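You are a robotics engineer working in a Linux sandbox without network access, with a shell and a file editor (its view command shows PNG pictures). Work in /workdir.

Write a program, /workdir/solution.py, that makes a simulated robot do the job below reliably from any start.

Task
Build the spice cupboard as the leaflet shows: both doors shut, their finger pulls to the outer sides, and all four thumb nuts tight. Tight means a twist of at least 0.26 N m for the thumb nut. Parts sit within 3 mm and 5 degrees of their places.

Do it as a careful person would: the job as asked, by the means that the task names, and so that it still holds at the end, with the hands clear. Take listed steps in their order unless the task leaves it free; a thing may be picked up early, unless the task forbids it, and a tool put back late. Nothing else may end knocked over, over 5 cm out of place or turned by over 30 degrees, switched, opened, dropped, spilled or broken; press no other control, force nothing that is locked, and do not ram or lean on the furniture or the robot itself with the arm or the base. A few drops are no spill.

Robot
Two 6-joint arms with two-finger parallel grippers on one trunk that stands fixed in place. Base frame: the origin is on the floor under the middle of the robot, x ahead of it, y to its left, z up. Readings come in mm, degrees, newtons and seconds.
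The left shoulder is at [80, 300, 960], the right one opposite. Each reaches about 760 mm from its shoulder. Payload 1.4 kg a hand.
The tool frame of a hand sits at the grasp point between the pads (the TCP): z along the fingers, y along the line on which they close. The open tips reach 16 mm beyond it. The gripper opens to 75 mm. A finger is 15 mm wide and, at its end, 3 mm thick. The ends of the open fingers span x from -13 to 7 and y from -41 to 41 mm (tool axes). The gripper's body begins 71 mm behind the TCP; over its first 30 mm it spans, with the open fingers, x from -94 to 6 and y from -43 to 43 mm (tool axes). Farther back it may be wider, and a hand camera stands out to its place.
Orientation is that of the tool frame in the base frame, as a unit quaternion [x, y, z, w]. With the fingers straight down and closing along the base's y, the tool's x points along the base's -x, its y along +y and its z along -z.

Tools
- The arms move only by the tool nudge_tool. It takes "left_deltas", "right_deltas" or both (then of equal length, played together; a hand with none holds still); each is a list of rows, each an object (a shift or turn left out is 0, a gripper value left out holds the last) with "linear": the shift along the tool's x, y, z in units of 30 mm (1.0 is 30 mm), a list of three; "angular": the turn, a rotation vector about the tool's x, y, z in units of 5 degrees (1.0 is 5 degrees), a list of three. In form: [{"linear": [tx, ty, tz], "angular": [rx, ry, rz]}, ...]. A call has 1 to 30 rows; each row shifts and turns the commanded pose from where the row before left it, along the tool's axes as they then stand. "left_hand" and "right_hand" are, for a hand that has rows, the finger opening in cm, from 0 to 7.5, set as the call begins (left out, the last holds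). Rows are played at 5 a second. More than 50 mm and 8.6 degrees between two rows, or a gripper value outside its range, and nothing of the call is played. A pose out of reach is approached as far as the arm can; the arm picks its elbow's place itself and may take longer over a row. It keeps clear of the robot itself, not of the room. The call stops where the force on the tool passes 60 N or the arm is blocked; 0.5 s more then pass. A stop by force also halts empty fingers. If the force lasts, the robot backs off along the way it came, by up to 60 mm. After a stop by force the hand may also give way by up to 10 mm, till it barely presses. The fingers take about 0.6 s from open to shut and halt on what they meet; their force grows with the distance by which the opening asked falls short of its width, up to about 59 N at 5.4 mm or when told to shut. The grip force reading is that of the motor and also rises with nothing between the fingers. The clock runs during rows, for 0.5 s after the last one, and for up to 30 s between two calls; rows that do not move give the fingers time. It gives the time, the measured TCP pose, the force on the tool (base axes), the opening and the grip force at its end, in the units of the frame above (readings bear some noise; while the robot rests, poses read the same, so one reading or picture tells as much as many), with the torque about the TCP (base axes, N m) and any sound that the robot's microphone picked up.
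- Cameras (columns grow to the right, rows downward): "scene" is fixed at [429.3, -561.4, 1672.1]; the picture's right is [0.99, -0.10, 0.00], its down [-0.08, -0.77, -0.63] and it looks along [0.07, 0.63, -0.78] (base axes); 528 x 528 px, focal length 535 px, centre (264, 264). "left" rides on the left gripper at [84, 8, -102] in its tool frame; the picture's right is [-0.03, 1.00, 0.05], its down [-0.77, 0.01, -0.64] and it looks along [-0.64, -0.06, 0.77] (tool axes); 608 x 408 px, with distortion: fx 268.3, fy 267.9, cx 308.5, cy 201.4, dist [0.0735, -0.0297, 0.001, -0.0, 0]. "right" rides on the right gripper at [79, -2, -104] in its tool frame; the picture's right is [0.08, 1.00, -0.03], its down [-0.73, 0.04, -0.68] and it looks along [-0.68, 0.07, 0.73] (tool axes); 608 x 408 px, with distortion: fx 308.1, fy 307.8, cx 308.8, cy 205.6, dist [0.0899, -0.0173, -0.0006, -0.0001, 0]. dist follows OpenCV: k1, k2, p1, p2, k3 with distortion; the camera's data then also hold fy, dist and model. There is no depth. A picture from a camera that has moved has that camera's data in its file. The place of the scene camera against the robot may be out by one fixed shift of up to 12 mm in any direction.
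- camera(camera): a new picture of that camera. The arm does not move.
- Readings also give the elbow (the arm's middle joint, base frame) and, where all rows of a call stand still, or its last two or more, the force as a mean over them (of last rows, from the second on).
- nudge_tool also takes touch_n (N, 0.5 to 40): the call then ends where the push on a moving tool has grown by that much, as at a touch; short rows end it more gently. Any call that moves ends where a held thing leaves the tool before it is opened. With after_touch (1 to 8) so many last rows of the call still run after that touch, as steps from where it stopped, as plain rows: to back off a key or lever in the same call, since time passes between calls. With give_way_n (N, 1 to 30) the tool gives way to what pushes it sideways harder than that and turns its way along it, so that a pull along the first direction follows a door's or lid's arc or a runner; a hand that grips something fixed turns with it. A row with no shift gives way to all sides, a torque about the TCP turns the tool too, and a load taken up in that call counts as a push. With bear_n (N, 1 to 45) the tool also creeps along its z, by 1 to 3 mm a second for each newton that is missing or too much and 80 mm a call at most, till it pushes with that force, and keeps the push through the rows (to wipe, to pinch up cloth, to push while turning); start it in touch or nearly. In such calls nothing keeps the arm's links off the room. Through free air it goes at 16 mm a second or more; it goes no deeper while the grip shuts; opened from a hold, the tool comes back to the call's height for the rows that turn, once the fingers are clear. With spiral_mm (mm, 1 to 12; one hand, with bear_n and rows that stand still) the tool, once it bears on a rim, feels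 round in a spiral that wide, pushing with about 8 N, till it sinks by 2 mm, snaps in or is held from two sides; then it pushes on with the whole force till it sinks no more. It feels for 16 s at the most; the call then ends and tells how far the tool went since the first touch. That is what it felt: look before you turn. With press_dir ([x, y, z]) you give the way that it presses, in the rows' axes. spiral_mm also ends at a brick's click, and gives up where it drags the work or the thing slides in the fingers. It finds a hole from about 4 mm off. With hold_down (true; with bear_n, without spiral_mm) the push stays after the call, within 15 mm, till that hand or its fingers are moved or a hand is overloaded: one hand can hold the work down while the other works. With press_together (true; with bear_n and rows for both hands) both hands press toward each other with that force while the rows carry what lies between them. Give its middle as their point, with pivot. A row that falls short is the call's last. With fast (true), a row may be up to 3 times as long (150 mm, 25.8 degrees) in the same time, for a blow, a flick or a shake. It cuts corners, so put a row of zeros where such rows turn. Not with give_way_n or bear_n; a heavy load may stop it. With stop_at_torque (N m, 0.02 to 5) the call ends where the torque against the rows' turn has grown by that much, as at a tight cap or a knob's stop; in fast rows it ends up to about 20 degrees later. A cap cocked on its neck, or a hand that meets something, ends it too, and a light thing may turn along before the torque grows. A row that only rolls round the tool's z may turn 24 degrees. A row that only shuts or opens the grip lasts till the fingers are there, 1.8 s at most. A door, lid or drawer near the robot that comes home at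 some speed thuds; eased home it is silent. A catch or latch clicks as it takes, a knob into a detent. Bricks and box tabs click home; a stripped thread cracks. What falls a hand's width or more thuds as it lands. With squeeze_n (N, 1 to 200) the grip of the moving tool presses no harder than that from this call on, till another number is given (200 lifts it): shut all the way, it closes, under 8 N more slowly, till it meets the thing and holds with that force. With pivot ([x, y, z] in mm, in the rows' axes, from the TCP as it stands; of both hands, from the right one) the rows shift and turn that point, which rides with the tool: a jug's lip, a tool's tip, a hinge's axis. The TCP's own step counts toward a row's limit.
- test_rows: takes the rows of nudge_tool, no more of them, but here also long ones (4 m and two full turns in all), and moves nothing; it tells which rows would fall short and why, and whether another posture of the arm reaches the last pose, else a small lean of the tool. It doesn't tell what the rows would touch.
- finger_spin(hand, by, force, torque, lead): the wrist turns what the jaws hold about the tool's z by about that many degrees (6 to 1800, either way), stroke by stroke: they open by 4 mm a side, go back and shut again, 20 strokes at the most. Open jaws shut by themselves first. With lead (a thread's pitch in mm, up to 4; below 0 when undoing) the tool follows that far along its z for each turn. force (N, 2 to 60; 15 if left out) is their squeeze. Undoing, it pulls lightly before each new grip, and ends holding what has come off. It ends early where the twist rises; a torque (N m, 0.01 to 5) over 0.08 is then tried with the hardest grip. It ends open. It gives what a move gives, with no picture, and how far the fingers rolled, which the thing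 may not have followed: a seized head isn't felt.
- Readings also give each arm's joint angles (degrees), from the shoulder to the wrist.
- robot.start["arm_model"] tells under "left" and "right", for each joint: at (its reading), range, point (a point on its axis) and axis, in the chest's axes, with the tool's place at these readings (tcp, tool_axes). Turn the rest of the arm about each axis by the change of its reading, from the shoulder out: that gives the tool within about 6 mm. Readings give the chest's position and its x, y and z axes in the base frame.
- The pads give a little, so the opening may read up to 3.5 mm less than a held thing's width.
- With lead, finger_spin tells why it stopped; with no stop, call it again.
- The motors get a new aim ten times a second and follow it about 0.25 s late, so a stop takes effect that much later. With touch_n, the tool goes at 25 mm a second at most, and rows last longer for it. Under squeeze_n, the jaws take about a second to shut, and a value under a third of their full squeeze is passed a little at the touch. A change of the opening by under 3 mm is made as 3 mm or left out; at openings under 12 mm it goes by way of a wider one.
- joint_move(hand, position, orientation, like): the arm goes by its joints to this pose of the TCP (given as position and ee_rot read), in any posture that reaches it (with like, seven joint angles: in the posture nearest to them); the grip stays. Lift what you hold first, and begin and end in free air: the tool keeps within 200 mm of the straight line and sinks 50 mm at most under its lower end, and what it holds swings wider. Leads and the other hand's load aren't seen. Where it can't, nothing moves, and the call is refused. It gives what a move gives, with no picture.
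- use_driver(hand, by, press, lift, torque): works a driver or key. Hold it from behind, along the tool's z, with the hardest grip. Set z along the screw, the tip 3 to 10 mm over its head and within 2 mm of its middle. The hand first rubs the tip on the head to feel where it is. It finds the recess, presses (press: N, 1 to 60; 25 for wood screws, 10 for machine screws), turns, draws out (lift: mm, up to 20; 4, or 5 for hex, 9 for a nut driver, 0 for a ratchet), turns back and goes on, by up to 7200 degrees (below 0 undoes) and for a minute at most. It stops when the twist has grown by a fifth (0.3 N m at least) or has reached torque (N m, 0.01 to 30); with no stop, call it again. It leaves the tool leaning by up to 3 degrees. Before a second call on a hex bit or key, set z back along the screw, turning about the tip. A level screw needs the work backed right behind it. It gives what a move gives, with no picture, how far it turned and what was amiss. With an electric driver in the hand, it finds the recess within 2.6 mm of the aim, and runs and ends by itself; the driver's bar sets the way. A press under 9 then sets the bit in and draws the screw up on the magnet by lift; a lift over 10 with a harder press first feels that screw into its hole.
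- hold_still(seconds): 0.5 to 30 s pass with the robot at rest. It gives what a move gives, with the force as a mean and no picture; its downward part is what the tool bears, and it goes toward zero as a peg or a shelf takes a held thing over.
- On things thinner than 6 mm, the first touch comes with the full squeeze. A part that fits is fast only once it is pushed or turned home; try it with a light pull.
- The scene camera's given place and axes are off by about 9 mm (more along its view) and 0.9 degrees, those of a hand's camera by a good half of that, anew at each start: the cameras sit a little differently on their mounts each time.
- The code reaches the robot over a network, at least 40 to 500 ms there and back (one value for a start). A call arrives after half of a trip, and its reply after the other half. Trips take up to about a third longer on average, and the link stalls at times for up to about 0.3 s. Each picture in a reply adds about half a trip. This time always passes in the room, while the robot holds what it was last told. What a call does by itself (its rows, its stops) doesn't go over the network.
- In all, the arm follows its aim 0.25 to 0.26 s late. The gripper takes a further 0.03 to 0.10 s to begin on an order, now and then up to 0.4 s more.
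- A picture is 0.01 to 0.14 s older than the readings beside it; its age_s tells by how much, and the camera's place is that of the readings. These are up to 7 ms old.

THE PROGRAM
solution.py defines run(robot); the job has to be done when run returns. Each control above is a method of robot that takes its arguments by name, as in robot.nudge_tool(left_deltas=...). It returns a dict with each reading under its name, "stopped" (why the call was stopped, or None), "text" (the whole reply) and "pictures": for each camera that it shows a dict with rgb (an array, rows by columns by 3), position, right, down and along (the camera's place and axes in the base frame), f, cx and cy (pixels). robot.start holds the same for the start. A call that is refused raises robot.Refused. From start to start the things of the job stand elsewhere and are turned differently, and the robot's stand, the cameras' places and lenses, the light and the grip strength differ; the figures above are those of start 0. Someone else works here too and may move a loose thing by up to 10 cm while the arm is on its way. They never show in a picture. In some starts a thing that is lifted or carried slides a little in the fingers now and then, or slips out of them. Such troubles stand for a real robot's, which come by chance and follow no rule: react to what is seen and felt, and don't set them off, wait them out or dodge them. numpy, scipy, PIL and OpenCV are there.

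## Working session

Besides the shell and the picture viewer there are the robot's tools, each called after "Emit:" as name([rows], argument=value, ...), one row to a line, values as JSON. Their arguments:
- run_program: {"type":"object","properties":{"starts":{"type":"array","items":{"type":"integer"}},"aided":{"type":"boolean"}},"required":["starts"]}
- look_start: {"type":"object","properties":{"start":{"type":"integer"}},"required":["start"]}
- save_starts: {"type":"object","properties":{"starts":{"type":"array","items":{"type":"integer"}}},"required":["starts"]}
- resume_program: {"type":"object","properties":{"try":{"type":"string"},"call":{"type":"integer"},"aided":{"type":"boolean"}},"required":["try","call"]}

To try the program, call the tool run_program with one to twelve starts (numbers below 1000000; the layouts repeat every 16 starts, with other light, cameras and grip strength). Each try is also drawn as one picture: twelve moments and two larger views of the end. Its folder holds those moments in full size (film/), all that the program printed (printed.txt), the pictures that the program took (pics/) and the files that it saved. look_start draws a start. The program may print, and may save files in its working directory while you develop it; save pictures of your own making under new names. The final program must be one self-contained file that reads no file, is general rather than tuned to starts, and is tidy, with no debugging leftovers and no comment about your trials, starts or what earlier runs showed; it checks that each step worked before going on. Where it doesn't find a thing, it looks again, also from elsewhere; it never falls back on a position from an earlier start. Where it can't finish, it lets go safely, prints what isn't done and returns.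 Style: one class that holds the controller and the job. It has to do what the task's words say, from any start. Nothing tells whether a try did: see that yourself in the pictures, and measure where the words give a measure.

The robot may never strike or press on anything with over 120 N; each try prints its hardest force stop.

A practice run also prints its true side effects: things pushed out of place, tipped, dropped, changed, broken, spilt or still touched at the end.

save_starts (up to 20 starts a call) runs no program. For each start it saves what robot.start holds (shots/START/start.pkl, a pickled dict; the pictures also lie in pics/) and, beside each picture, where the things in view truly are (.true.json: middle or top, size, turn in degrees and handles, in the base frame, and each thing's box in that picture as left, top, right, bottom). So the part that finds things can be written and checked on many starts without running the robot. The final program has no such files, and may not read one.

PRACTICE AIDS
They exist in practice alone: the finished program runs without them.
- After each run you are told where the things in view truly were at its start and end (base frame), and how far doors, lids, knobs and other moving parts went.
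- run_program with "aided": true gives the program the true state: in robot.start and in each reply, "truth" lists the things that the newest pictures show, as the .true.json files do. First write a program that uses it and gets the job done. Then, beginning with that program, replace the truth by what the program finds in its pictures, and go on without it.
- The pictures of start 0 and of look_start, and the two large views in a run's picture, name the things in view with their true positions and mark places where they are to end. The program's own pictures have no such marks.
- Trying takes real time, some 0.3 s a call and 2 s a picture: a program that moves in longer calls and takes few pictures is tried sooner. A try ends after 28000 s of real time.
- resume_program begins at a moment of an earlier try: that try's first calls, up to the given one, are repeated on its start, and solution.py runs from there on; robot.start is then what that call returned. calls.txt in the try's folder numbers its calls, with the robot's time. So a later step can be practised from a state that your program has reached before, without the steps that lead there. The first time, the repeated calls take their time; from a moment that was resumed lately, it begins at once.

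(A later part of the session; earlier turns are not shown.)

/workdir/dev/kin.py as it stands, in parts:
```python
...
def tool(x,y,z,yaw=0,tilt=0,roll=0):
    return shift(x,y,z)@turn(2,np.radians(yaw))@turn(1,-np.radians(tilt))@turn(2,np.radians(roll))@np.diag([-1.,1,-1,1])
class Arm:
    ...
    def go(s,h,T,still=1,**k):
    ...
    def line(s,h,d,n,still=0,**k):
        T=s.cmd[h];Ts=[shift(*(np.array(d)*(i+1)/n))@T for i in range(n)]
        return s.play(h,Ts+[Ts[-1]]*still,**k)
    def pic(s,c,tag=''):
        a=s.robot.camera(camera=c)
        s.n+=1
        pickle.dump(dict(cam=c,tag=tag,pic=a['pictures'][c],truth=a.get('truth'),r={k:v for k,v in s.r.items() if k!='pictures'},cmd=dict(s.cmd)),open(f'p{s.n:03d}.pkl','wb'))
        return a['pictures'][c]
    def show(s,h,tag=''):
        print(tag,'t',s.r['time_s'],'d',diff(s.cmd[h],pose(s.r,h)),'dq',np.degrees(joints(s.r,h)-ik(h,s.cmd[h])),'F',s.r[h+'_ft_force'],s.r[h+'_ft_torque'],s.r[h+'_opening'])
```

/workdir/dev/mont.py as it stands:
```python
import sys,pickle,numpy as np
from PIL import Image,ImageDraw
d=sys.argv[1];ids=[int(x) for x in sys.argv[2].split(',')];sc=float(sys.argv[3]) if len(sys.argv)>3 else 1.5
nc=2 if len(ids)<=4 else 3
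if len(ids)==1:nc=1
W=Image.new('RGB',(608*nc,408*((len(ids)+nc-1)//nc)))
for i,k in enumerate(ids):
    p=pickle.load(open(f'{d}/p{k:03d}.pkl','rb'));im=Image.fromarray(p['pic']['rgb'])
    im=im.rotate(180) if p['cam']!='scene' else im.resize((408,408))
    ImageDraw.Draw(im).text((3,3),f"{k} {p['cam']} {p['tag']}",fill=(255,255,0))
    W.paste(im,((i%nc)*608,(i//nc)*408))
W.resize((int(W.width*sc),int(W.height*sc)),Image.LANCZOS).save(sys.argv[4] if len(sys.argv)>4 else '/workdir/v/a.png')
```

View /workdir/v/a.png

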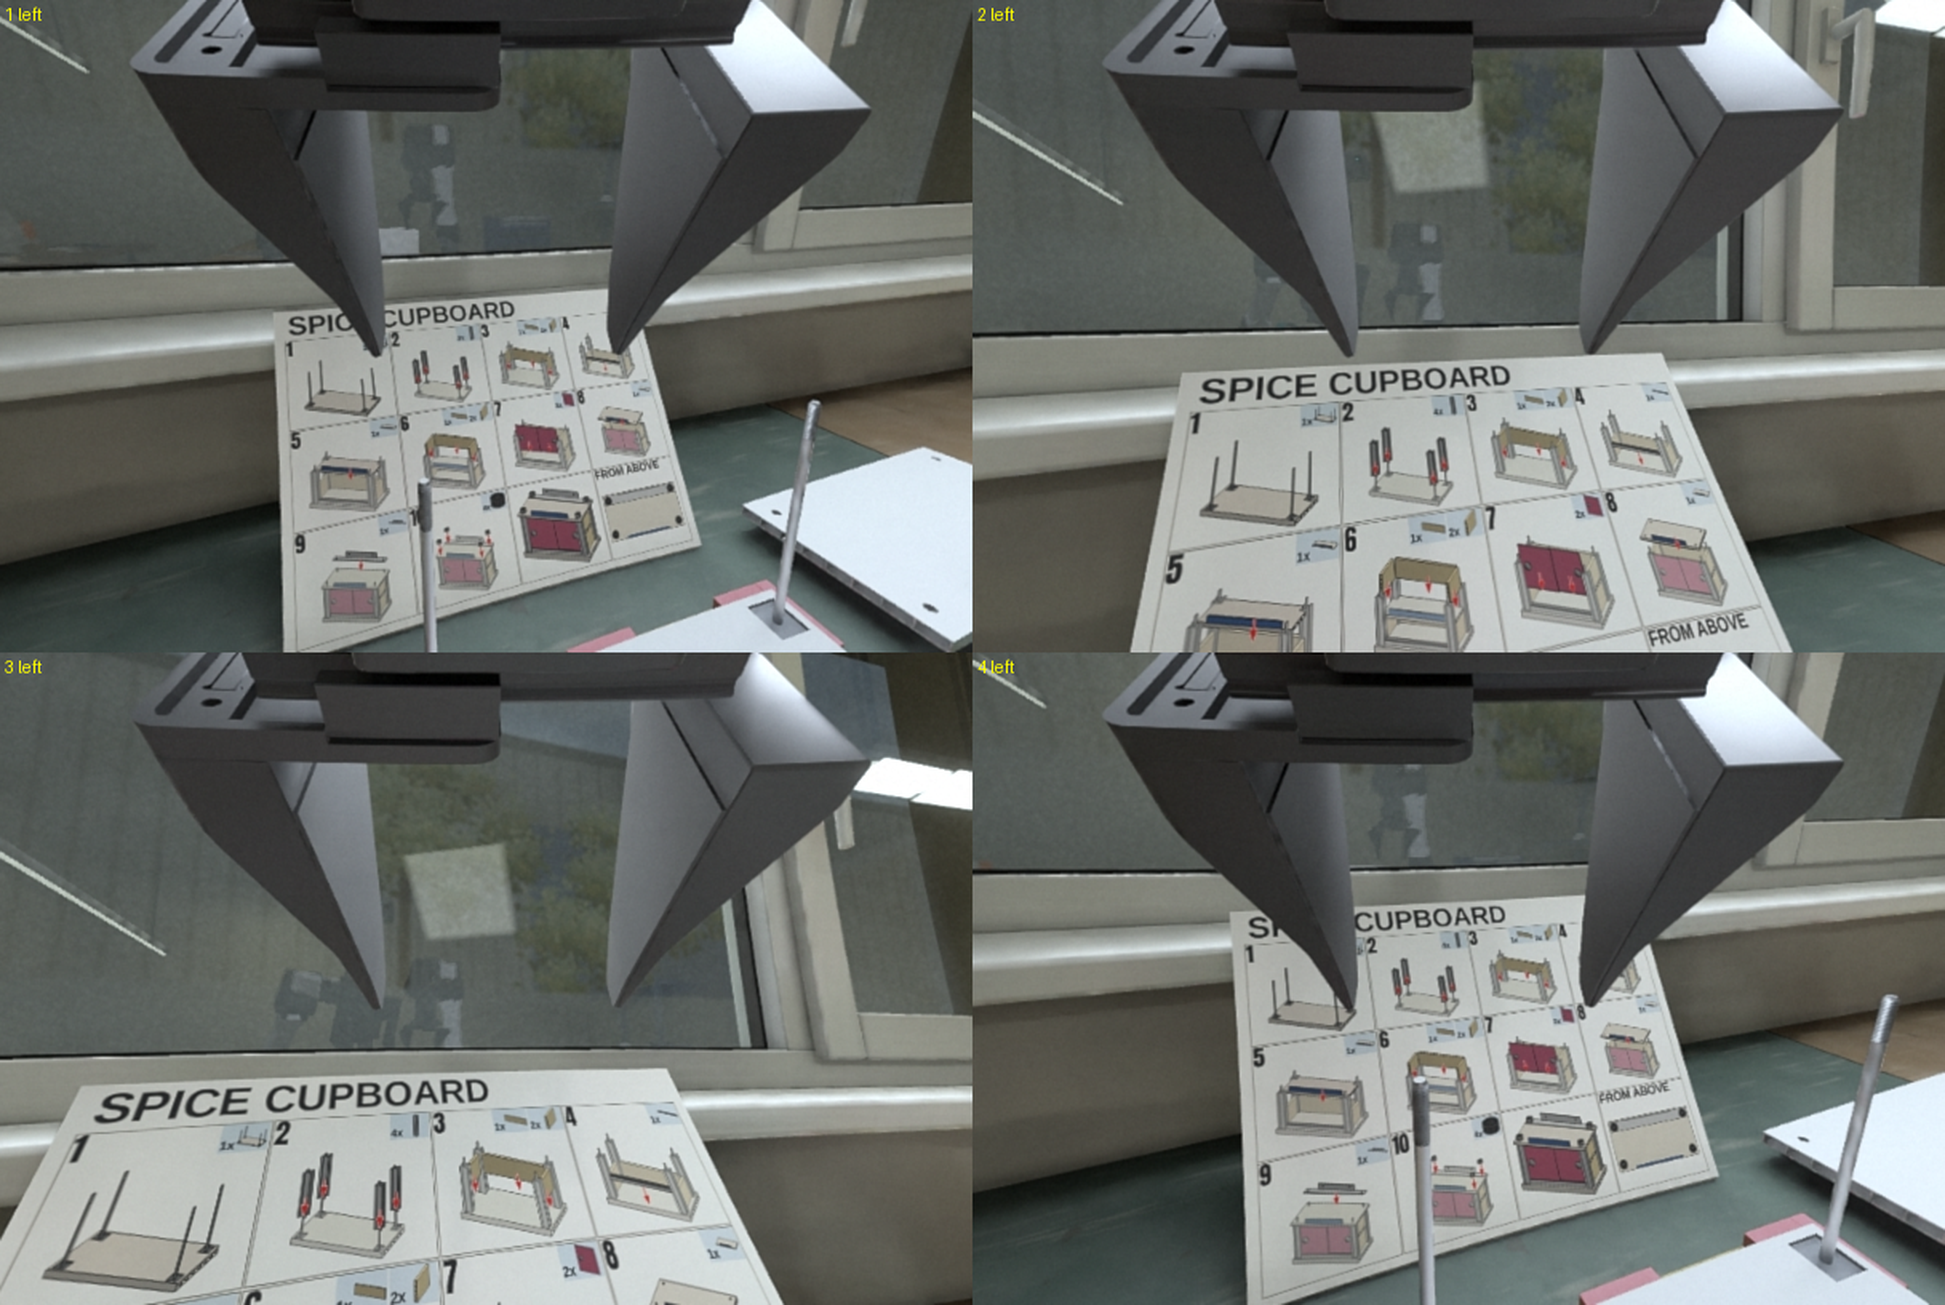

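View /workdir/v/b.png

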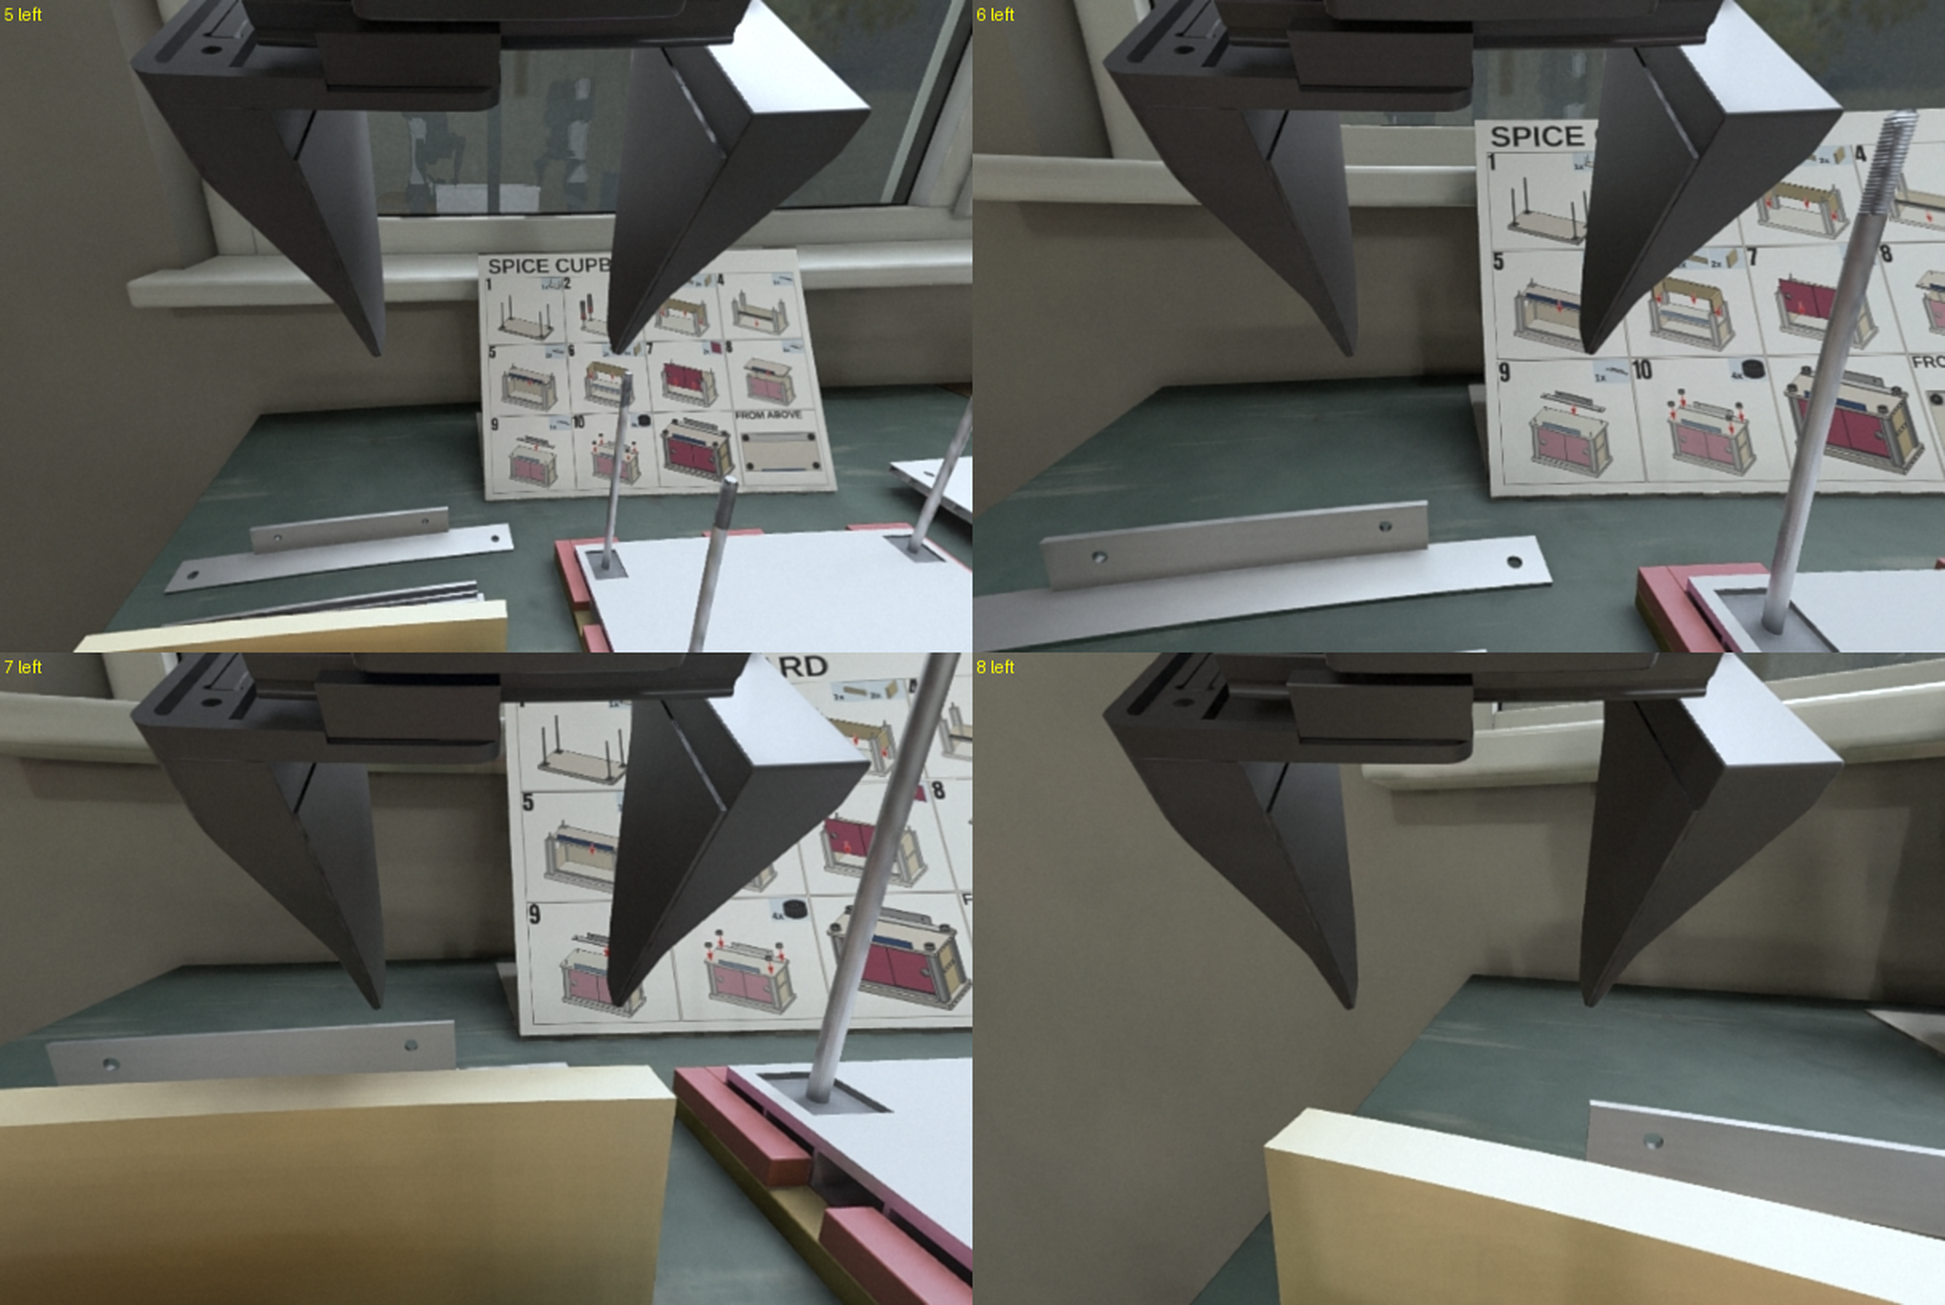

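View /workdir/v/c.png

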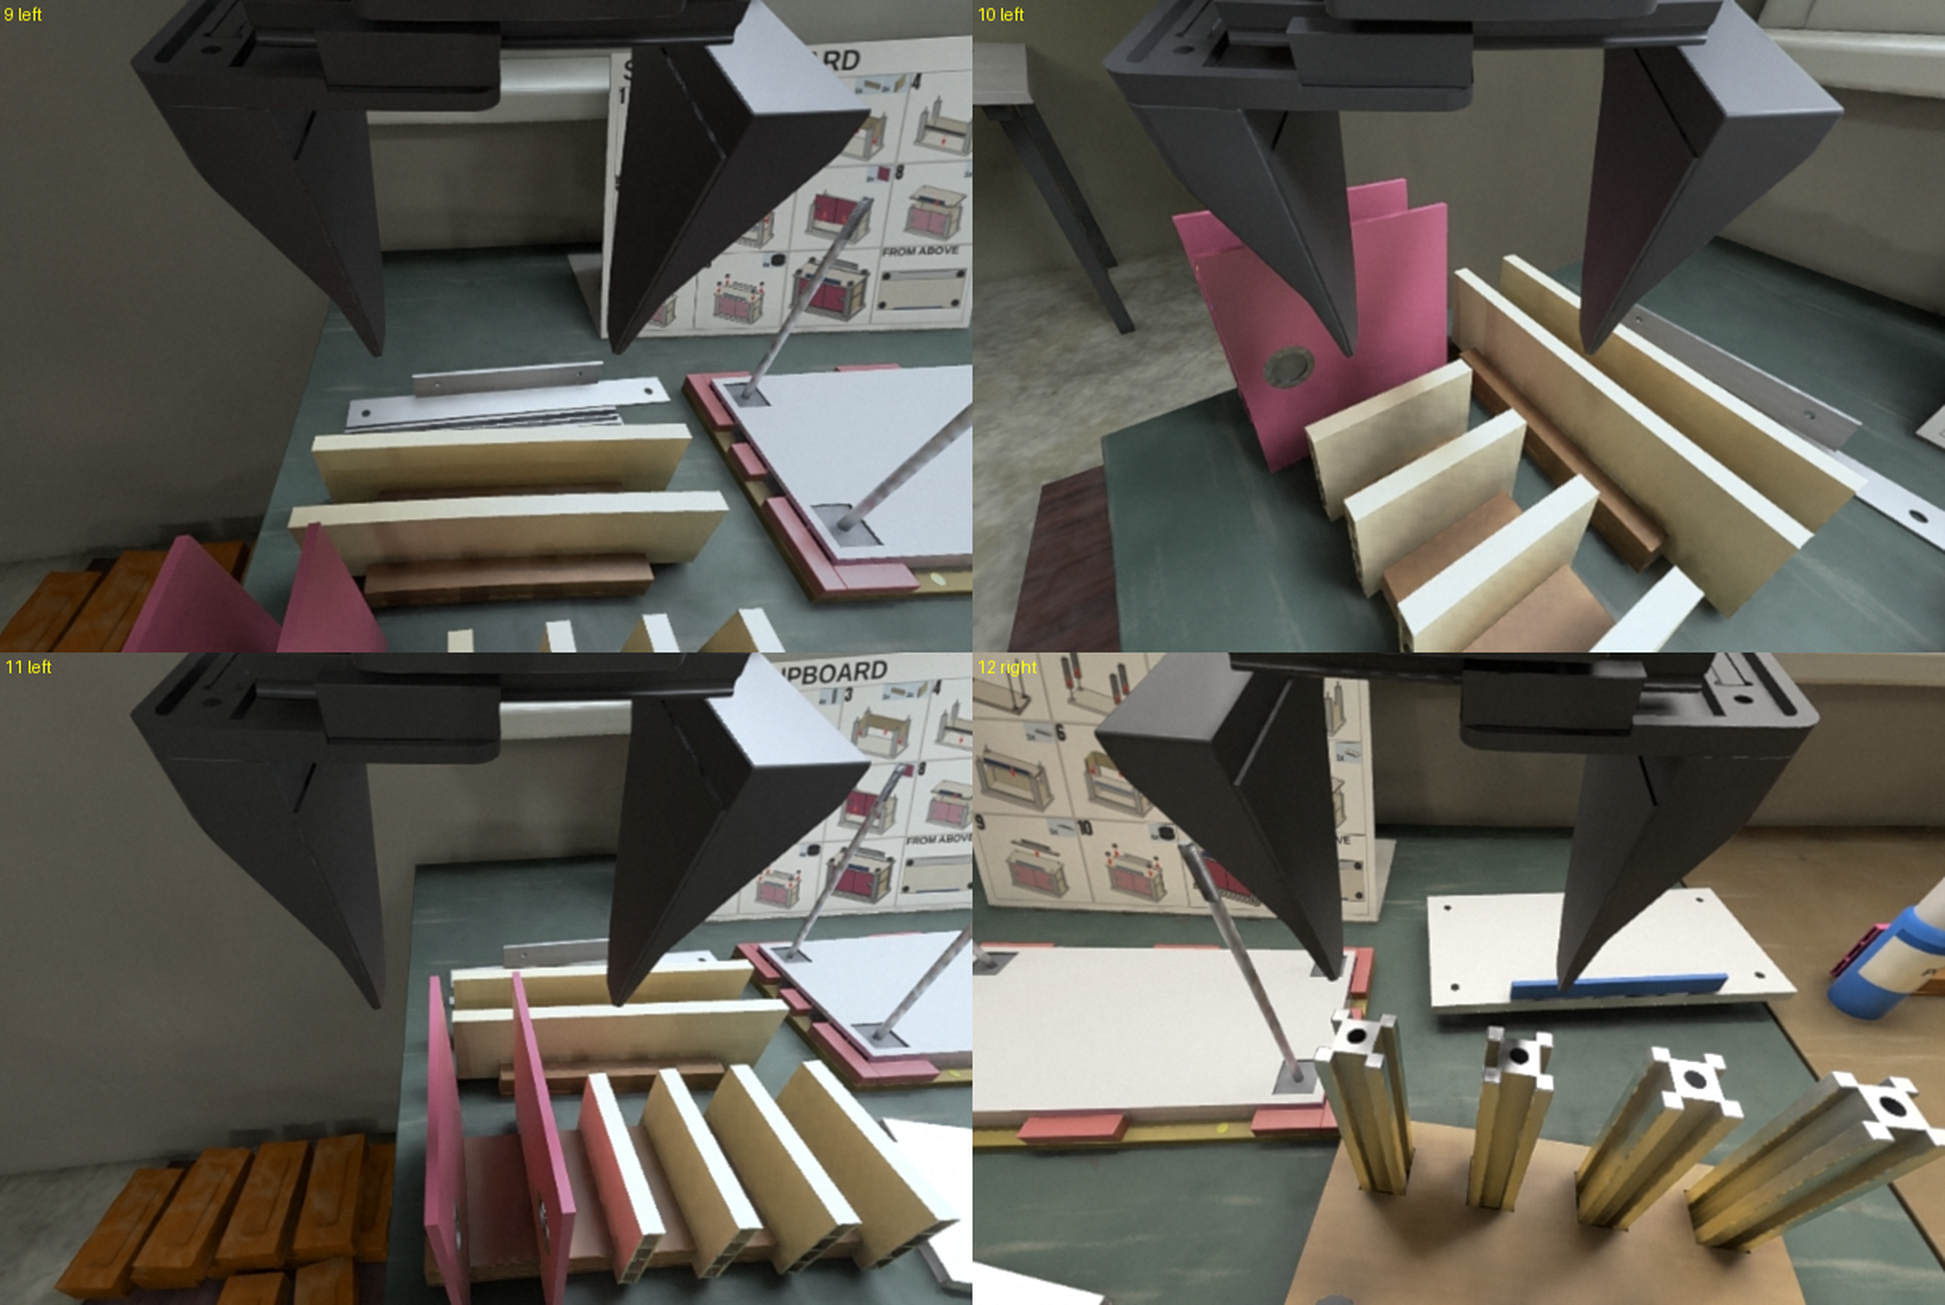

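View /workdir/v/d.png

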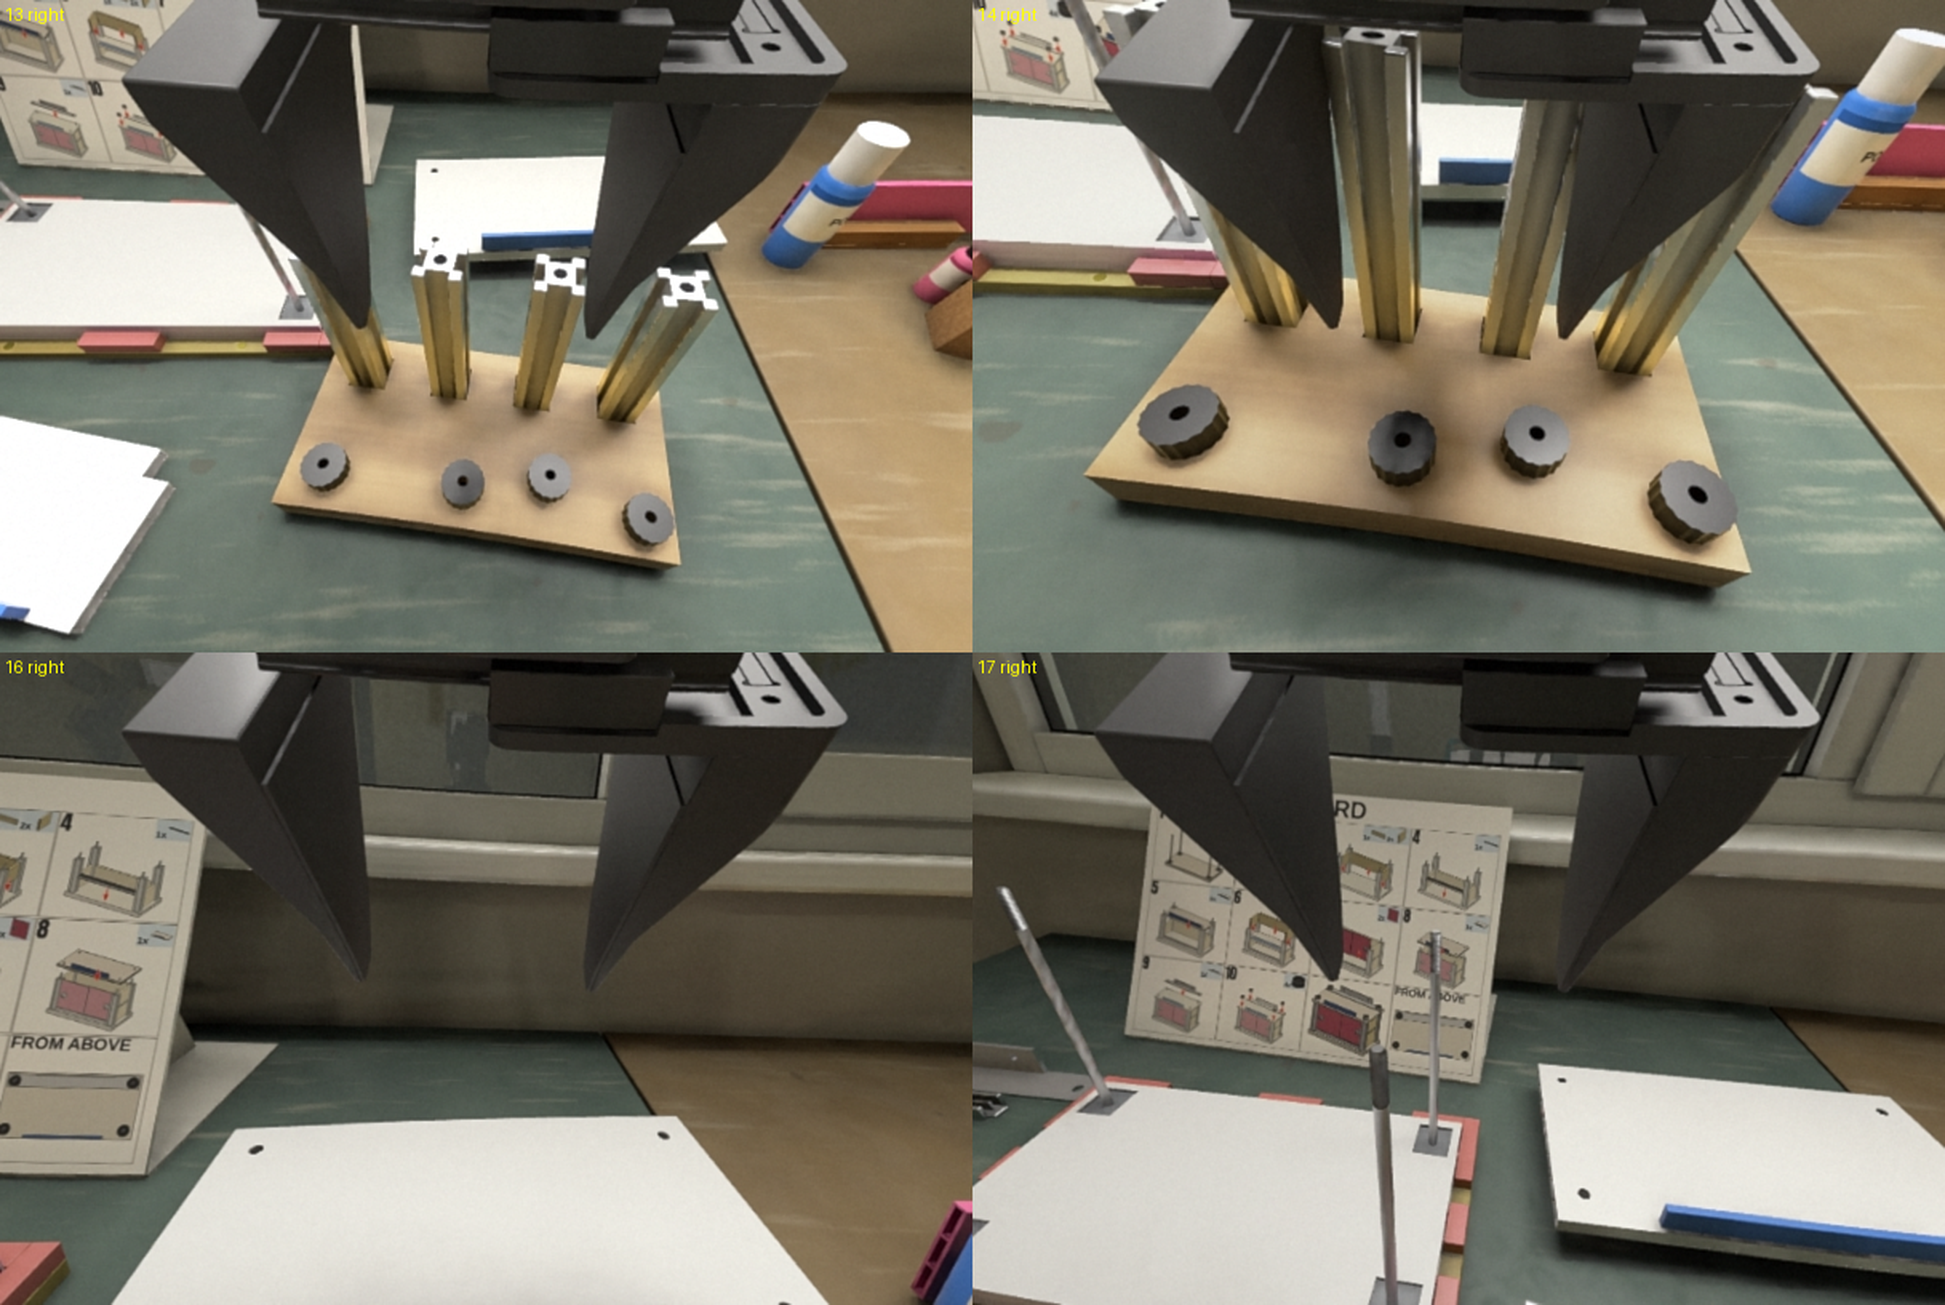

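```bash
cd /workdir; cat > solution.py <<'E'
import sys;sys.path.insert(0,'/workdir/dev')
from kin import *
def run(robot):
    sys.stdout=open('log.txt','w',buffering=1)
    a=Arm(robot)
    def shot(h,*p):
        a.go(h,tool(*p));a.pic(h);print(a.n,h,p)
    h='left'
    shot(h,400,140,900,0,0)
    shot(h,440,130,790,0,0)
    shot(h,425,128,760,0,15)
    a.go(h,tool(400,140,900,0,0))
    shot(h,390,60,830,0,-10)
    shot(h,400,0,930,0,-15)
    shot(h,470,70,940,0,-3)
    a.go(h,tool(400,130,950,-20,30))
    # the right gripper seen by the left camera
    a.go('left',tool(330,150,1030,-70,30))
    for p in [(400,-60,1000,20,10,0),(400,-60,1000,20,10,-90),(400,-60,1000,20,10,-45)]:
        a.go('right',tool(*p));a.pic('left');print(a.n,p)
    h='right'
    a.go(h,tool(400,-300,1000,0,15))
    a.go(h,tool(516,-396,950,-89,15))
    a.go(h,tool(516,-396,900,-89,10));a.pic(h)
    a.go(h,tool(400,-300,1000,0,15))
    shot(h,400,-130,960,25,0)
    h='left'
    a.go(h,tool(440,100,950,-28,35))
    a.go(h,tool(440,100,830,-28,35))
    a.go(h,tool(500,68,830,-28,35));a.pic(h)
    a.line(h,[0,0,0],3,grip=0);a.show(h,'grip');a.pic('right')
    a.line(h,[-26,14,0],6,touch_n=20);a.show(h,'pull');a.pic('right')
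    a.line(h,[13,-7,0],3);a.show(h,'back')
    a.line(h,[0,0,40],8,touch_n=15);a.show(h,'lift');a.pic('right')
    a.line(h,[0,0,0],3);a.show(h,'still')
    a.line(h,[0,0,0],3,grip=70);a.show(h,'open')
E
```

```text
(no output)
```

Emit:
run_program(starts=[4], aided=true)

```text
start 4: the program ran to its end; ended at 57 s after 39 calls; force stops 0; side effects: none; picture: runs/006_start4/film.png
truly, at the start (base frame, mm): double track middle [522.0, 139.0, 731.0], turned -173.0 degrees; short plank middle [378.0, 332.0, 760.0], turned -175.0 degrees; short plank middle [381.0, 292.0, 760.0], turned -175.0 degrees; short plank middle [385.0, 252.0, 760.0], turned -175.0 degrees; notched shelf middle [372.0, -32.0, 737.0], turned -91.0 degrees; short plank middle [389.0, 212.0, 760.0], turned -175.0 degrees; long plank middle [481.0, 326.0, 760.0], turned 85.0 degrees; long plank middle [523.0, 322.0, 760.0], turned 85.0 degrees; cabinet top middle [577.0, -396.0, 755.0], turned -89.0 degrees; sliding door middle [370.0, 414.0, 793.0], turned 5.0 degrees; sliding door middle [374.0, 375.0, 793.0], turned 5.0 degrees; corner post middle [441.0, -252.0, 796.0], turned 87.0 degrees; hanging rail middle [732.0, 282.0, 738.0], turned 47.0 degrees; corner post middle [438.0, -307.0, 796.0], turned 87.0 degrees; corner post middle [435.0, -362.0, 796.0], turned 87.0 degrees; corner post middle [432.0, -417.0, 796.0], turned 87.0 degrees
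truly, at the end (base frame, mm): double track middle [522.0, 139.0, 731.0], turned -173.0 degrees; short plank middle [378.0, 332.0, 760.0], turned -175.0 degrees; short plank middle [381.0, 292.0, 760.0], turned -175.0 degrees; short plank middle [385.0, 252.0, 760.0], turned -175.0 degrees; notched shelf middle [372.0, -32.0, 737.0], turned -91.0 degrees; short plank middle [389.0, 212.0, 760.0], turned -175.0 degrees; long plank middle [481.0, 326.0, 760.0], turned 85.0 degrees; long plank middle [523.0, 322.0, 760.0], turned 85.0 degrees; cabinet top middle [577.0, -396.0, 755.0], turned -89.0 degrees; sliding door middle [370.0, 414.0, 793.0], turned 5.0 degrees; sliding door middle [374.0, 375.0, 793.0], turned 5.0 degrees; corner post middle [441.0, -252.0, 796.0], turned 87.0 degrees; hanging rail middle [732.0, 282.0, 738.0], turned 47.0 degrees; corner post middle [438.0, -307.0, 796.0], turned 87.0 degrees; corner post middle [435.0, -362.0, 796.0], turned 87.0 degrees; corner post middle [432.0, -417.0, 796.0], turned 87.0 degrees
```

```bash
cd /workdir; cut -c1-200 runs/006_start4/log.txt; python3 dev/mont.py runs/006_start4 2,3,5,7,8,10,13,14,15 1.05 v/a.png
```

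```text
1 left (400, 140, 900, 0, 0)
2 left (440, 130, 790, 0, 0)
3 left (425, 128, 760, 0, 15)
4 left (390, 60, 830, 0, -10)
unreachable [-35.18  69.65  13.76 108.94  -8.58  34.25]
5 left (400, 0, 930, 0, -15)
unreachable [-26.43  66.48  13.76 102.45  -1.34  26.4 ]
6 left (470, 70, 940, 0, -3)
7 (400, -60, 1000, 20, 10, 0)
8 (400, -60, 1000, 20, 10, -90)
9 (400, -60, 1000, 20, 10, -45)
11 right (400, -130, 960, 25, 0)
grip t 45.8 d [ 6.6  24.    1.7   2.71 -1.03  4.22] dq [ 1.57 -0.89  0.95  0.24  3.83  0.48] F [0.1, 5.9, 3.6] [-0.58, 0.23, 0.09] 2.0
pull t 48.2 d [16.1  10.7   1.9   1.06 -2.85  2.13] dq [ 1.14  0.63 -0.44 -2.2   2.35 -0.48] F [6.8, -0.2, -0.3] [0.05, 0.08, 0.06] 1.7
back t 50.1 d [ 7.1  18.    1.9   2.25 -1.4   2.63] dq [ 1.26 -0.6   0.66 -0.26  2.94 -0.5 ] F [-1.3, 5.8, 1.5] [-0.22, 0.11, 0.01] 1.7
lift t 52.5 d [ -7.9   18.1  -24.2    4.41   3.01   1.21] dq [ 0.56  2.14  0.82  1.74  2.54 -0.8 ] F [3.1, -0.4, -3.3] [0.43, 0.19, 0.09] 1.4
still t 54.4 d [ -8.3   18.3  -24.4    4.55   3.12   1.26] dq [ 0.56  2.14  0.72  1.94  2.54 -0.8 ] F [1.2, -0.3, -4.5] [0.42, 0.22, 0.08] 1.4
open t 56.5 d [-0.5   4.5  -4.9   1.11  0.47  0.28] dq [ 0.16  0.44  0.12  0.24  0.64 -0.4 ] F [-0.1, -0.2, 0.1] [0.06, -0.02, 0.04] 70.4
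```

View /workdir/v/a.png

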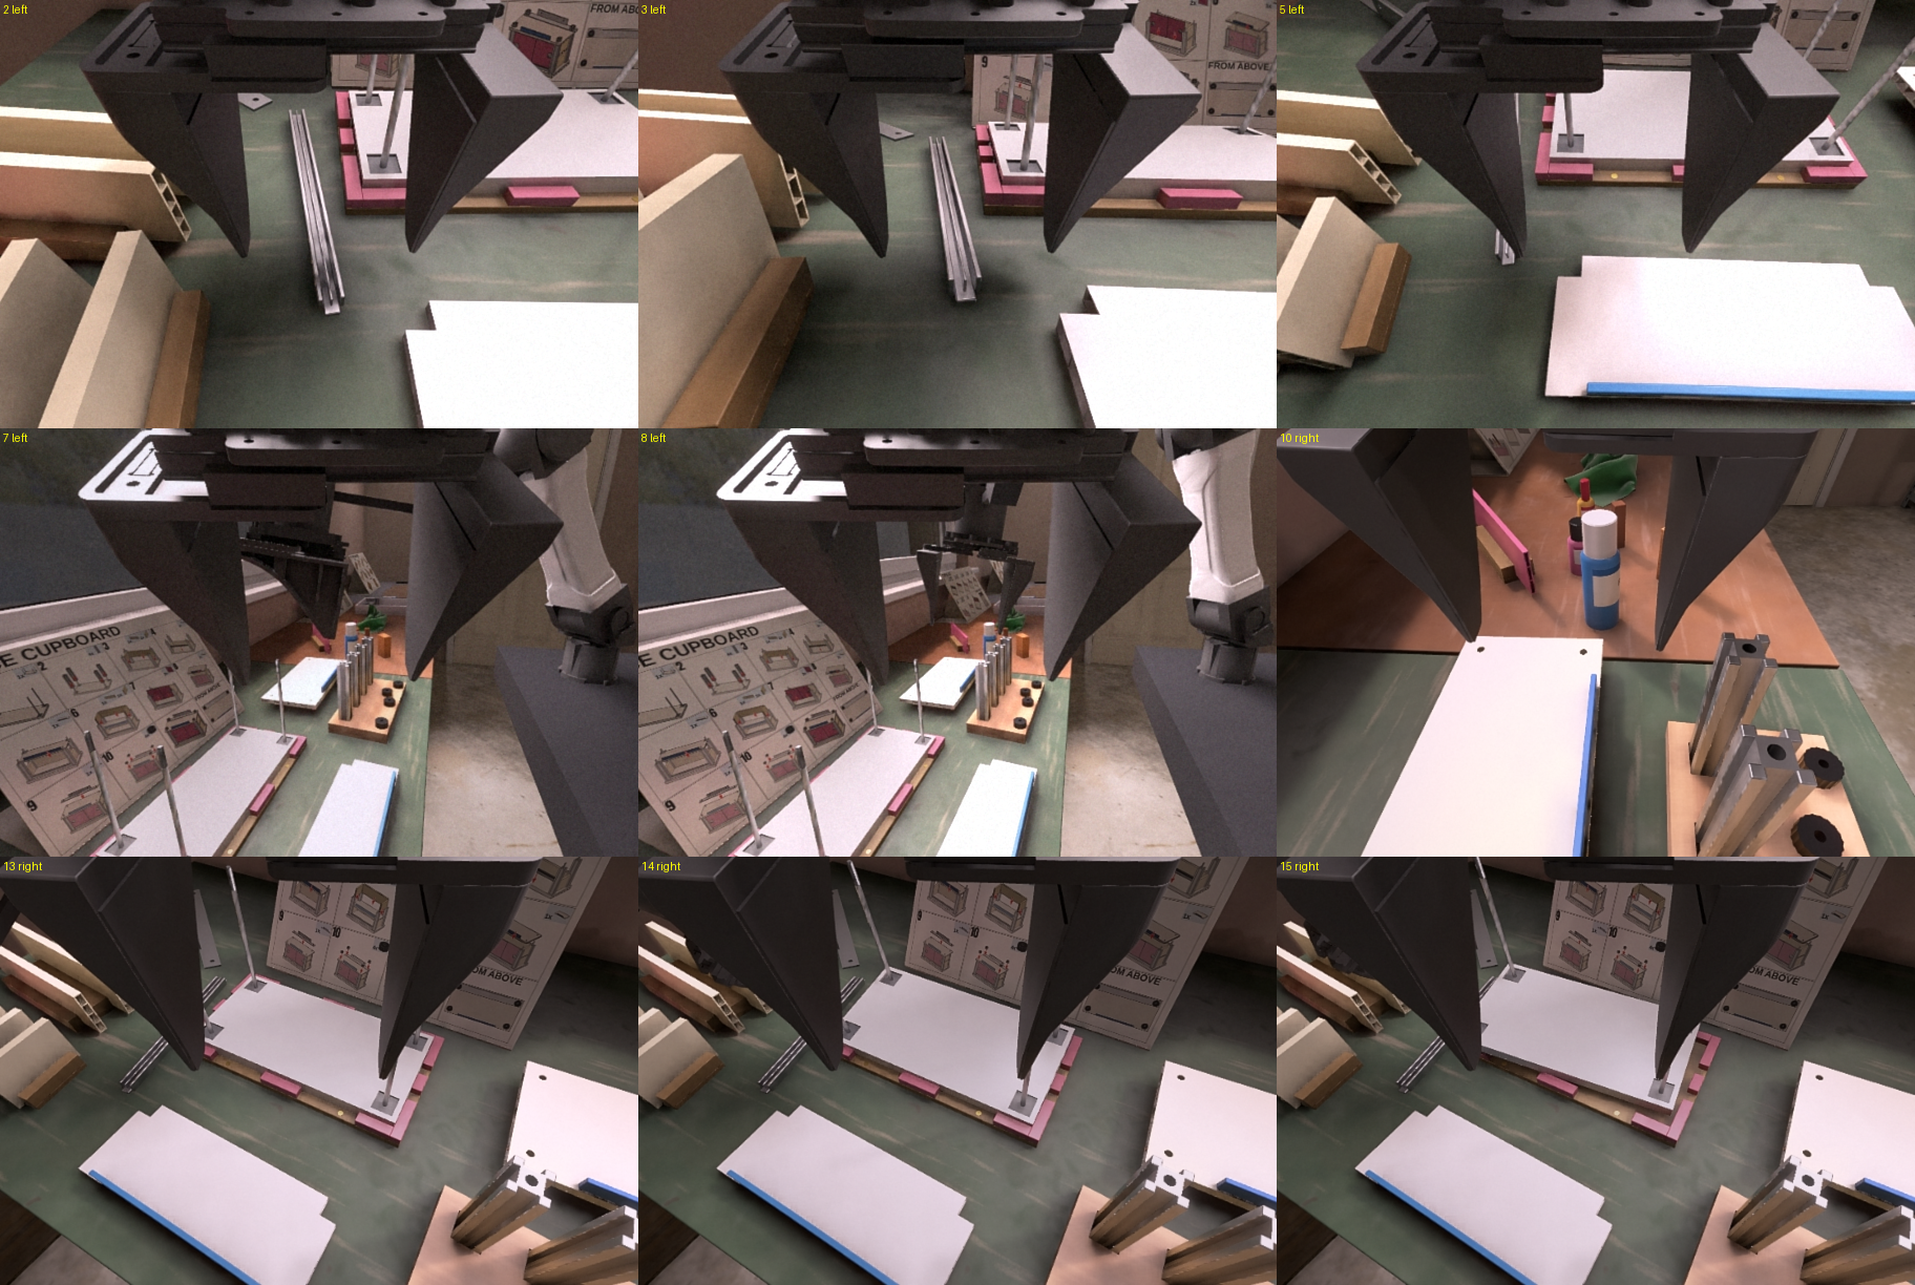

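```bash
cd /workdir; cat > dev/crop.py <<'E'
import sys,pickle,numpy as np
from PIL import Image,ImageDraw
# args: size, then run:id:x:y:w (coordinates in the upright picture)
S=int(sys.argv[1]);A=sys.argv[2:];nc=min(len(A),3 if len(A)!=4 else 2)
W=Image.new('RGB',(S*nc,S*((len(A)+nc-1)//nc)))
for i,a in enumerate(A):
    d,k,x,y,w,*g=a.split(':');x,y,w=int(x),int(y),int(w)
    p=pickle.load(open(f'/workdir/runs/{d}/p{int(k):03d}.pkl','rb'));rgb=p['pic']['rgb']
    if g: rgb=(255*(rgb/255)**float(g[0])).astype(np.uint8)
    im=Image.fromarray(rgb)
    if p['cam']!='scene':im=im.rotate(180)
    W.paste(im.crop((x-w//2,y-w//2,x+w//2,y+w//2)).resize((S,S),Image.BICUBIC),((i%nc)*S,(i//nc)*S))
W.save('/workdir/v/a.png')
E
python3 dev/crop.py 520 006_start4:3:310:262:70 006_start4:2:312:275:70 006_start4:10:470:320:110 006_start4:7:310:120:170:0.6 006_start4:8:320:120:170:0.6 005_start6:6:555:255:100:0.8 005_start6:3:380:325:110:0.8 005_start6:7:530:230:110:0.8 005_start6:16:48:270:110:0.7
```

```text
(no output)
```

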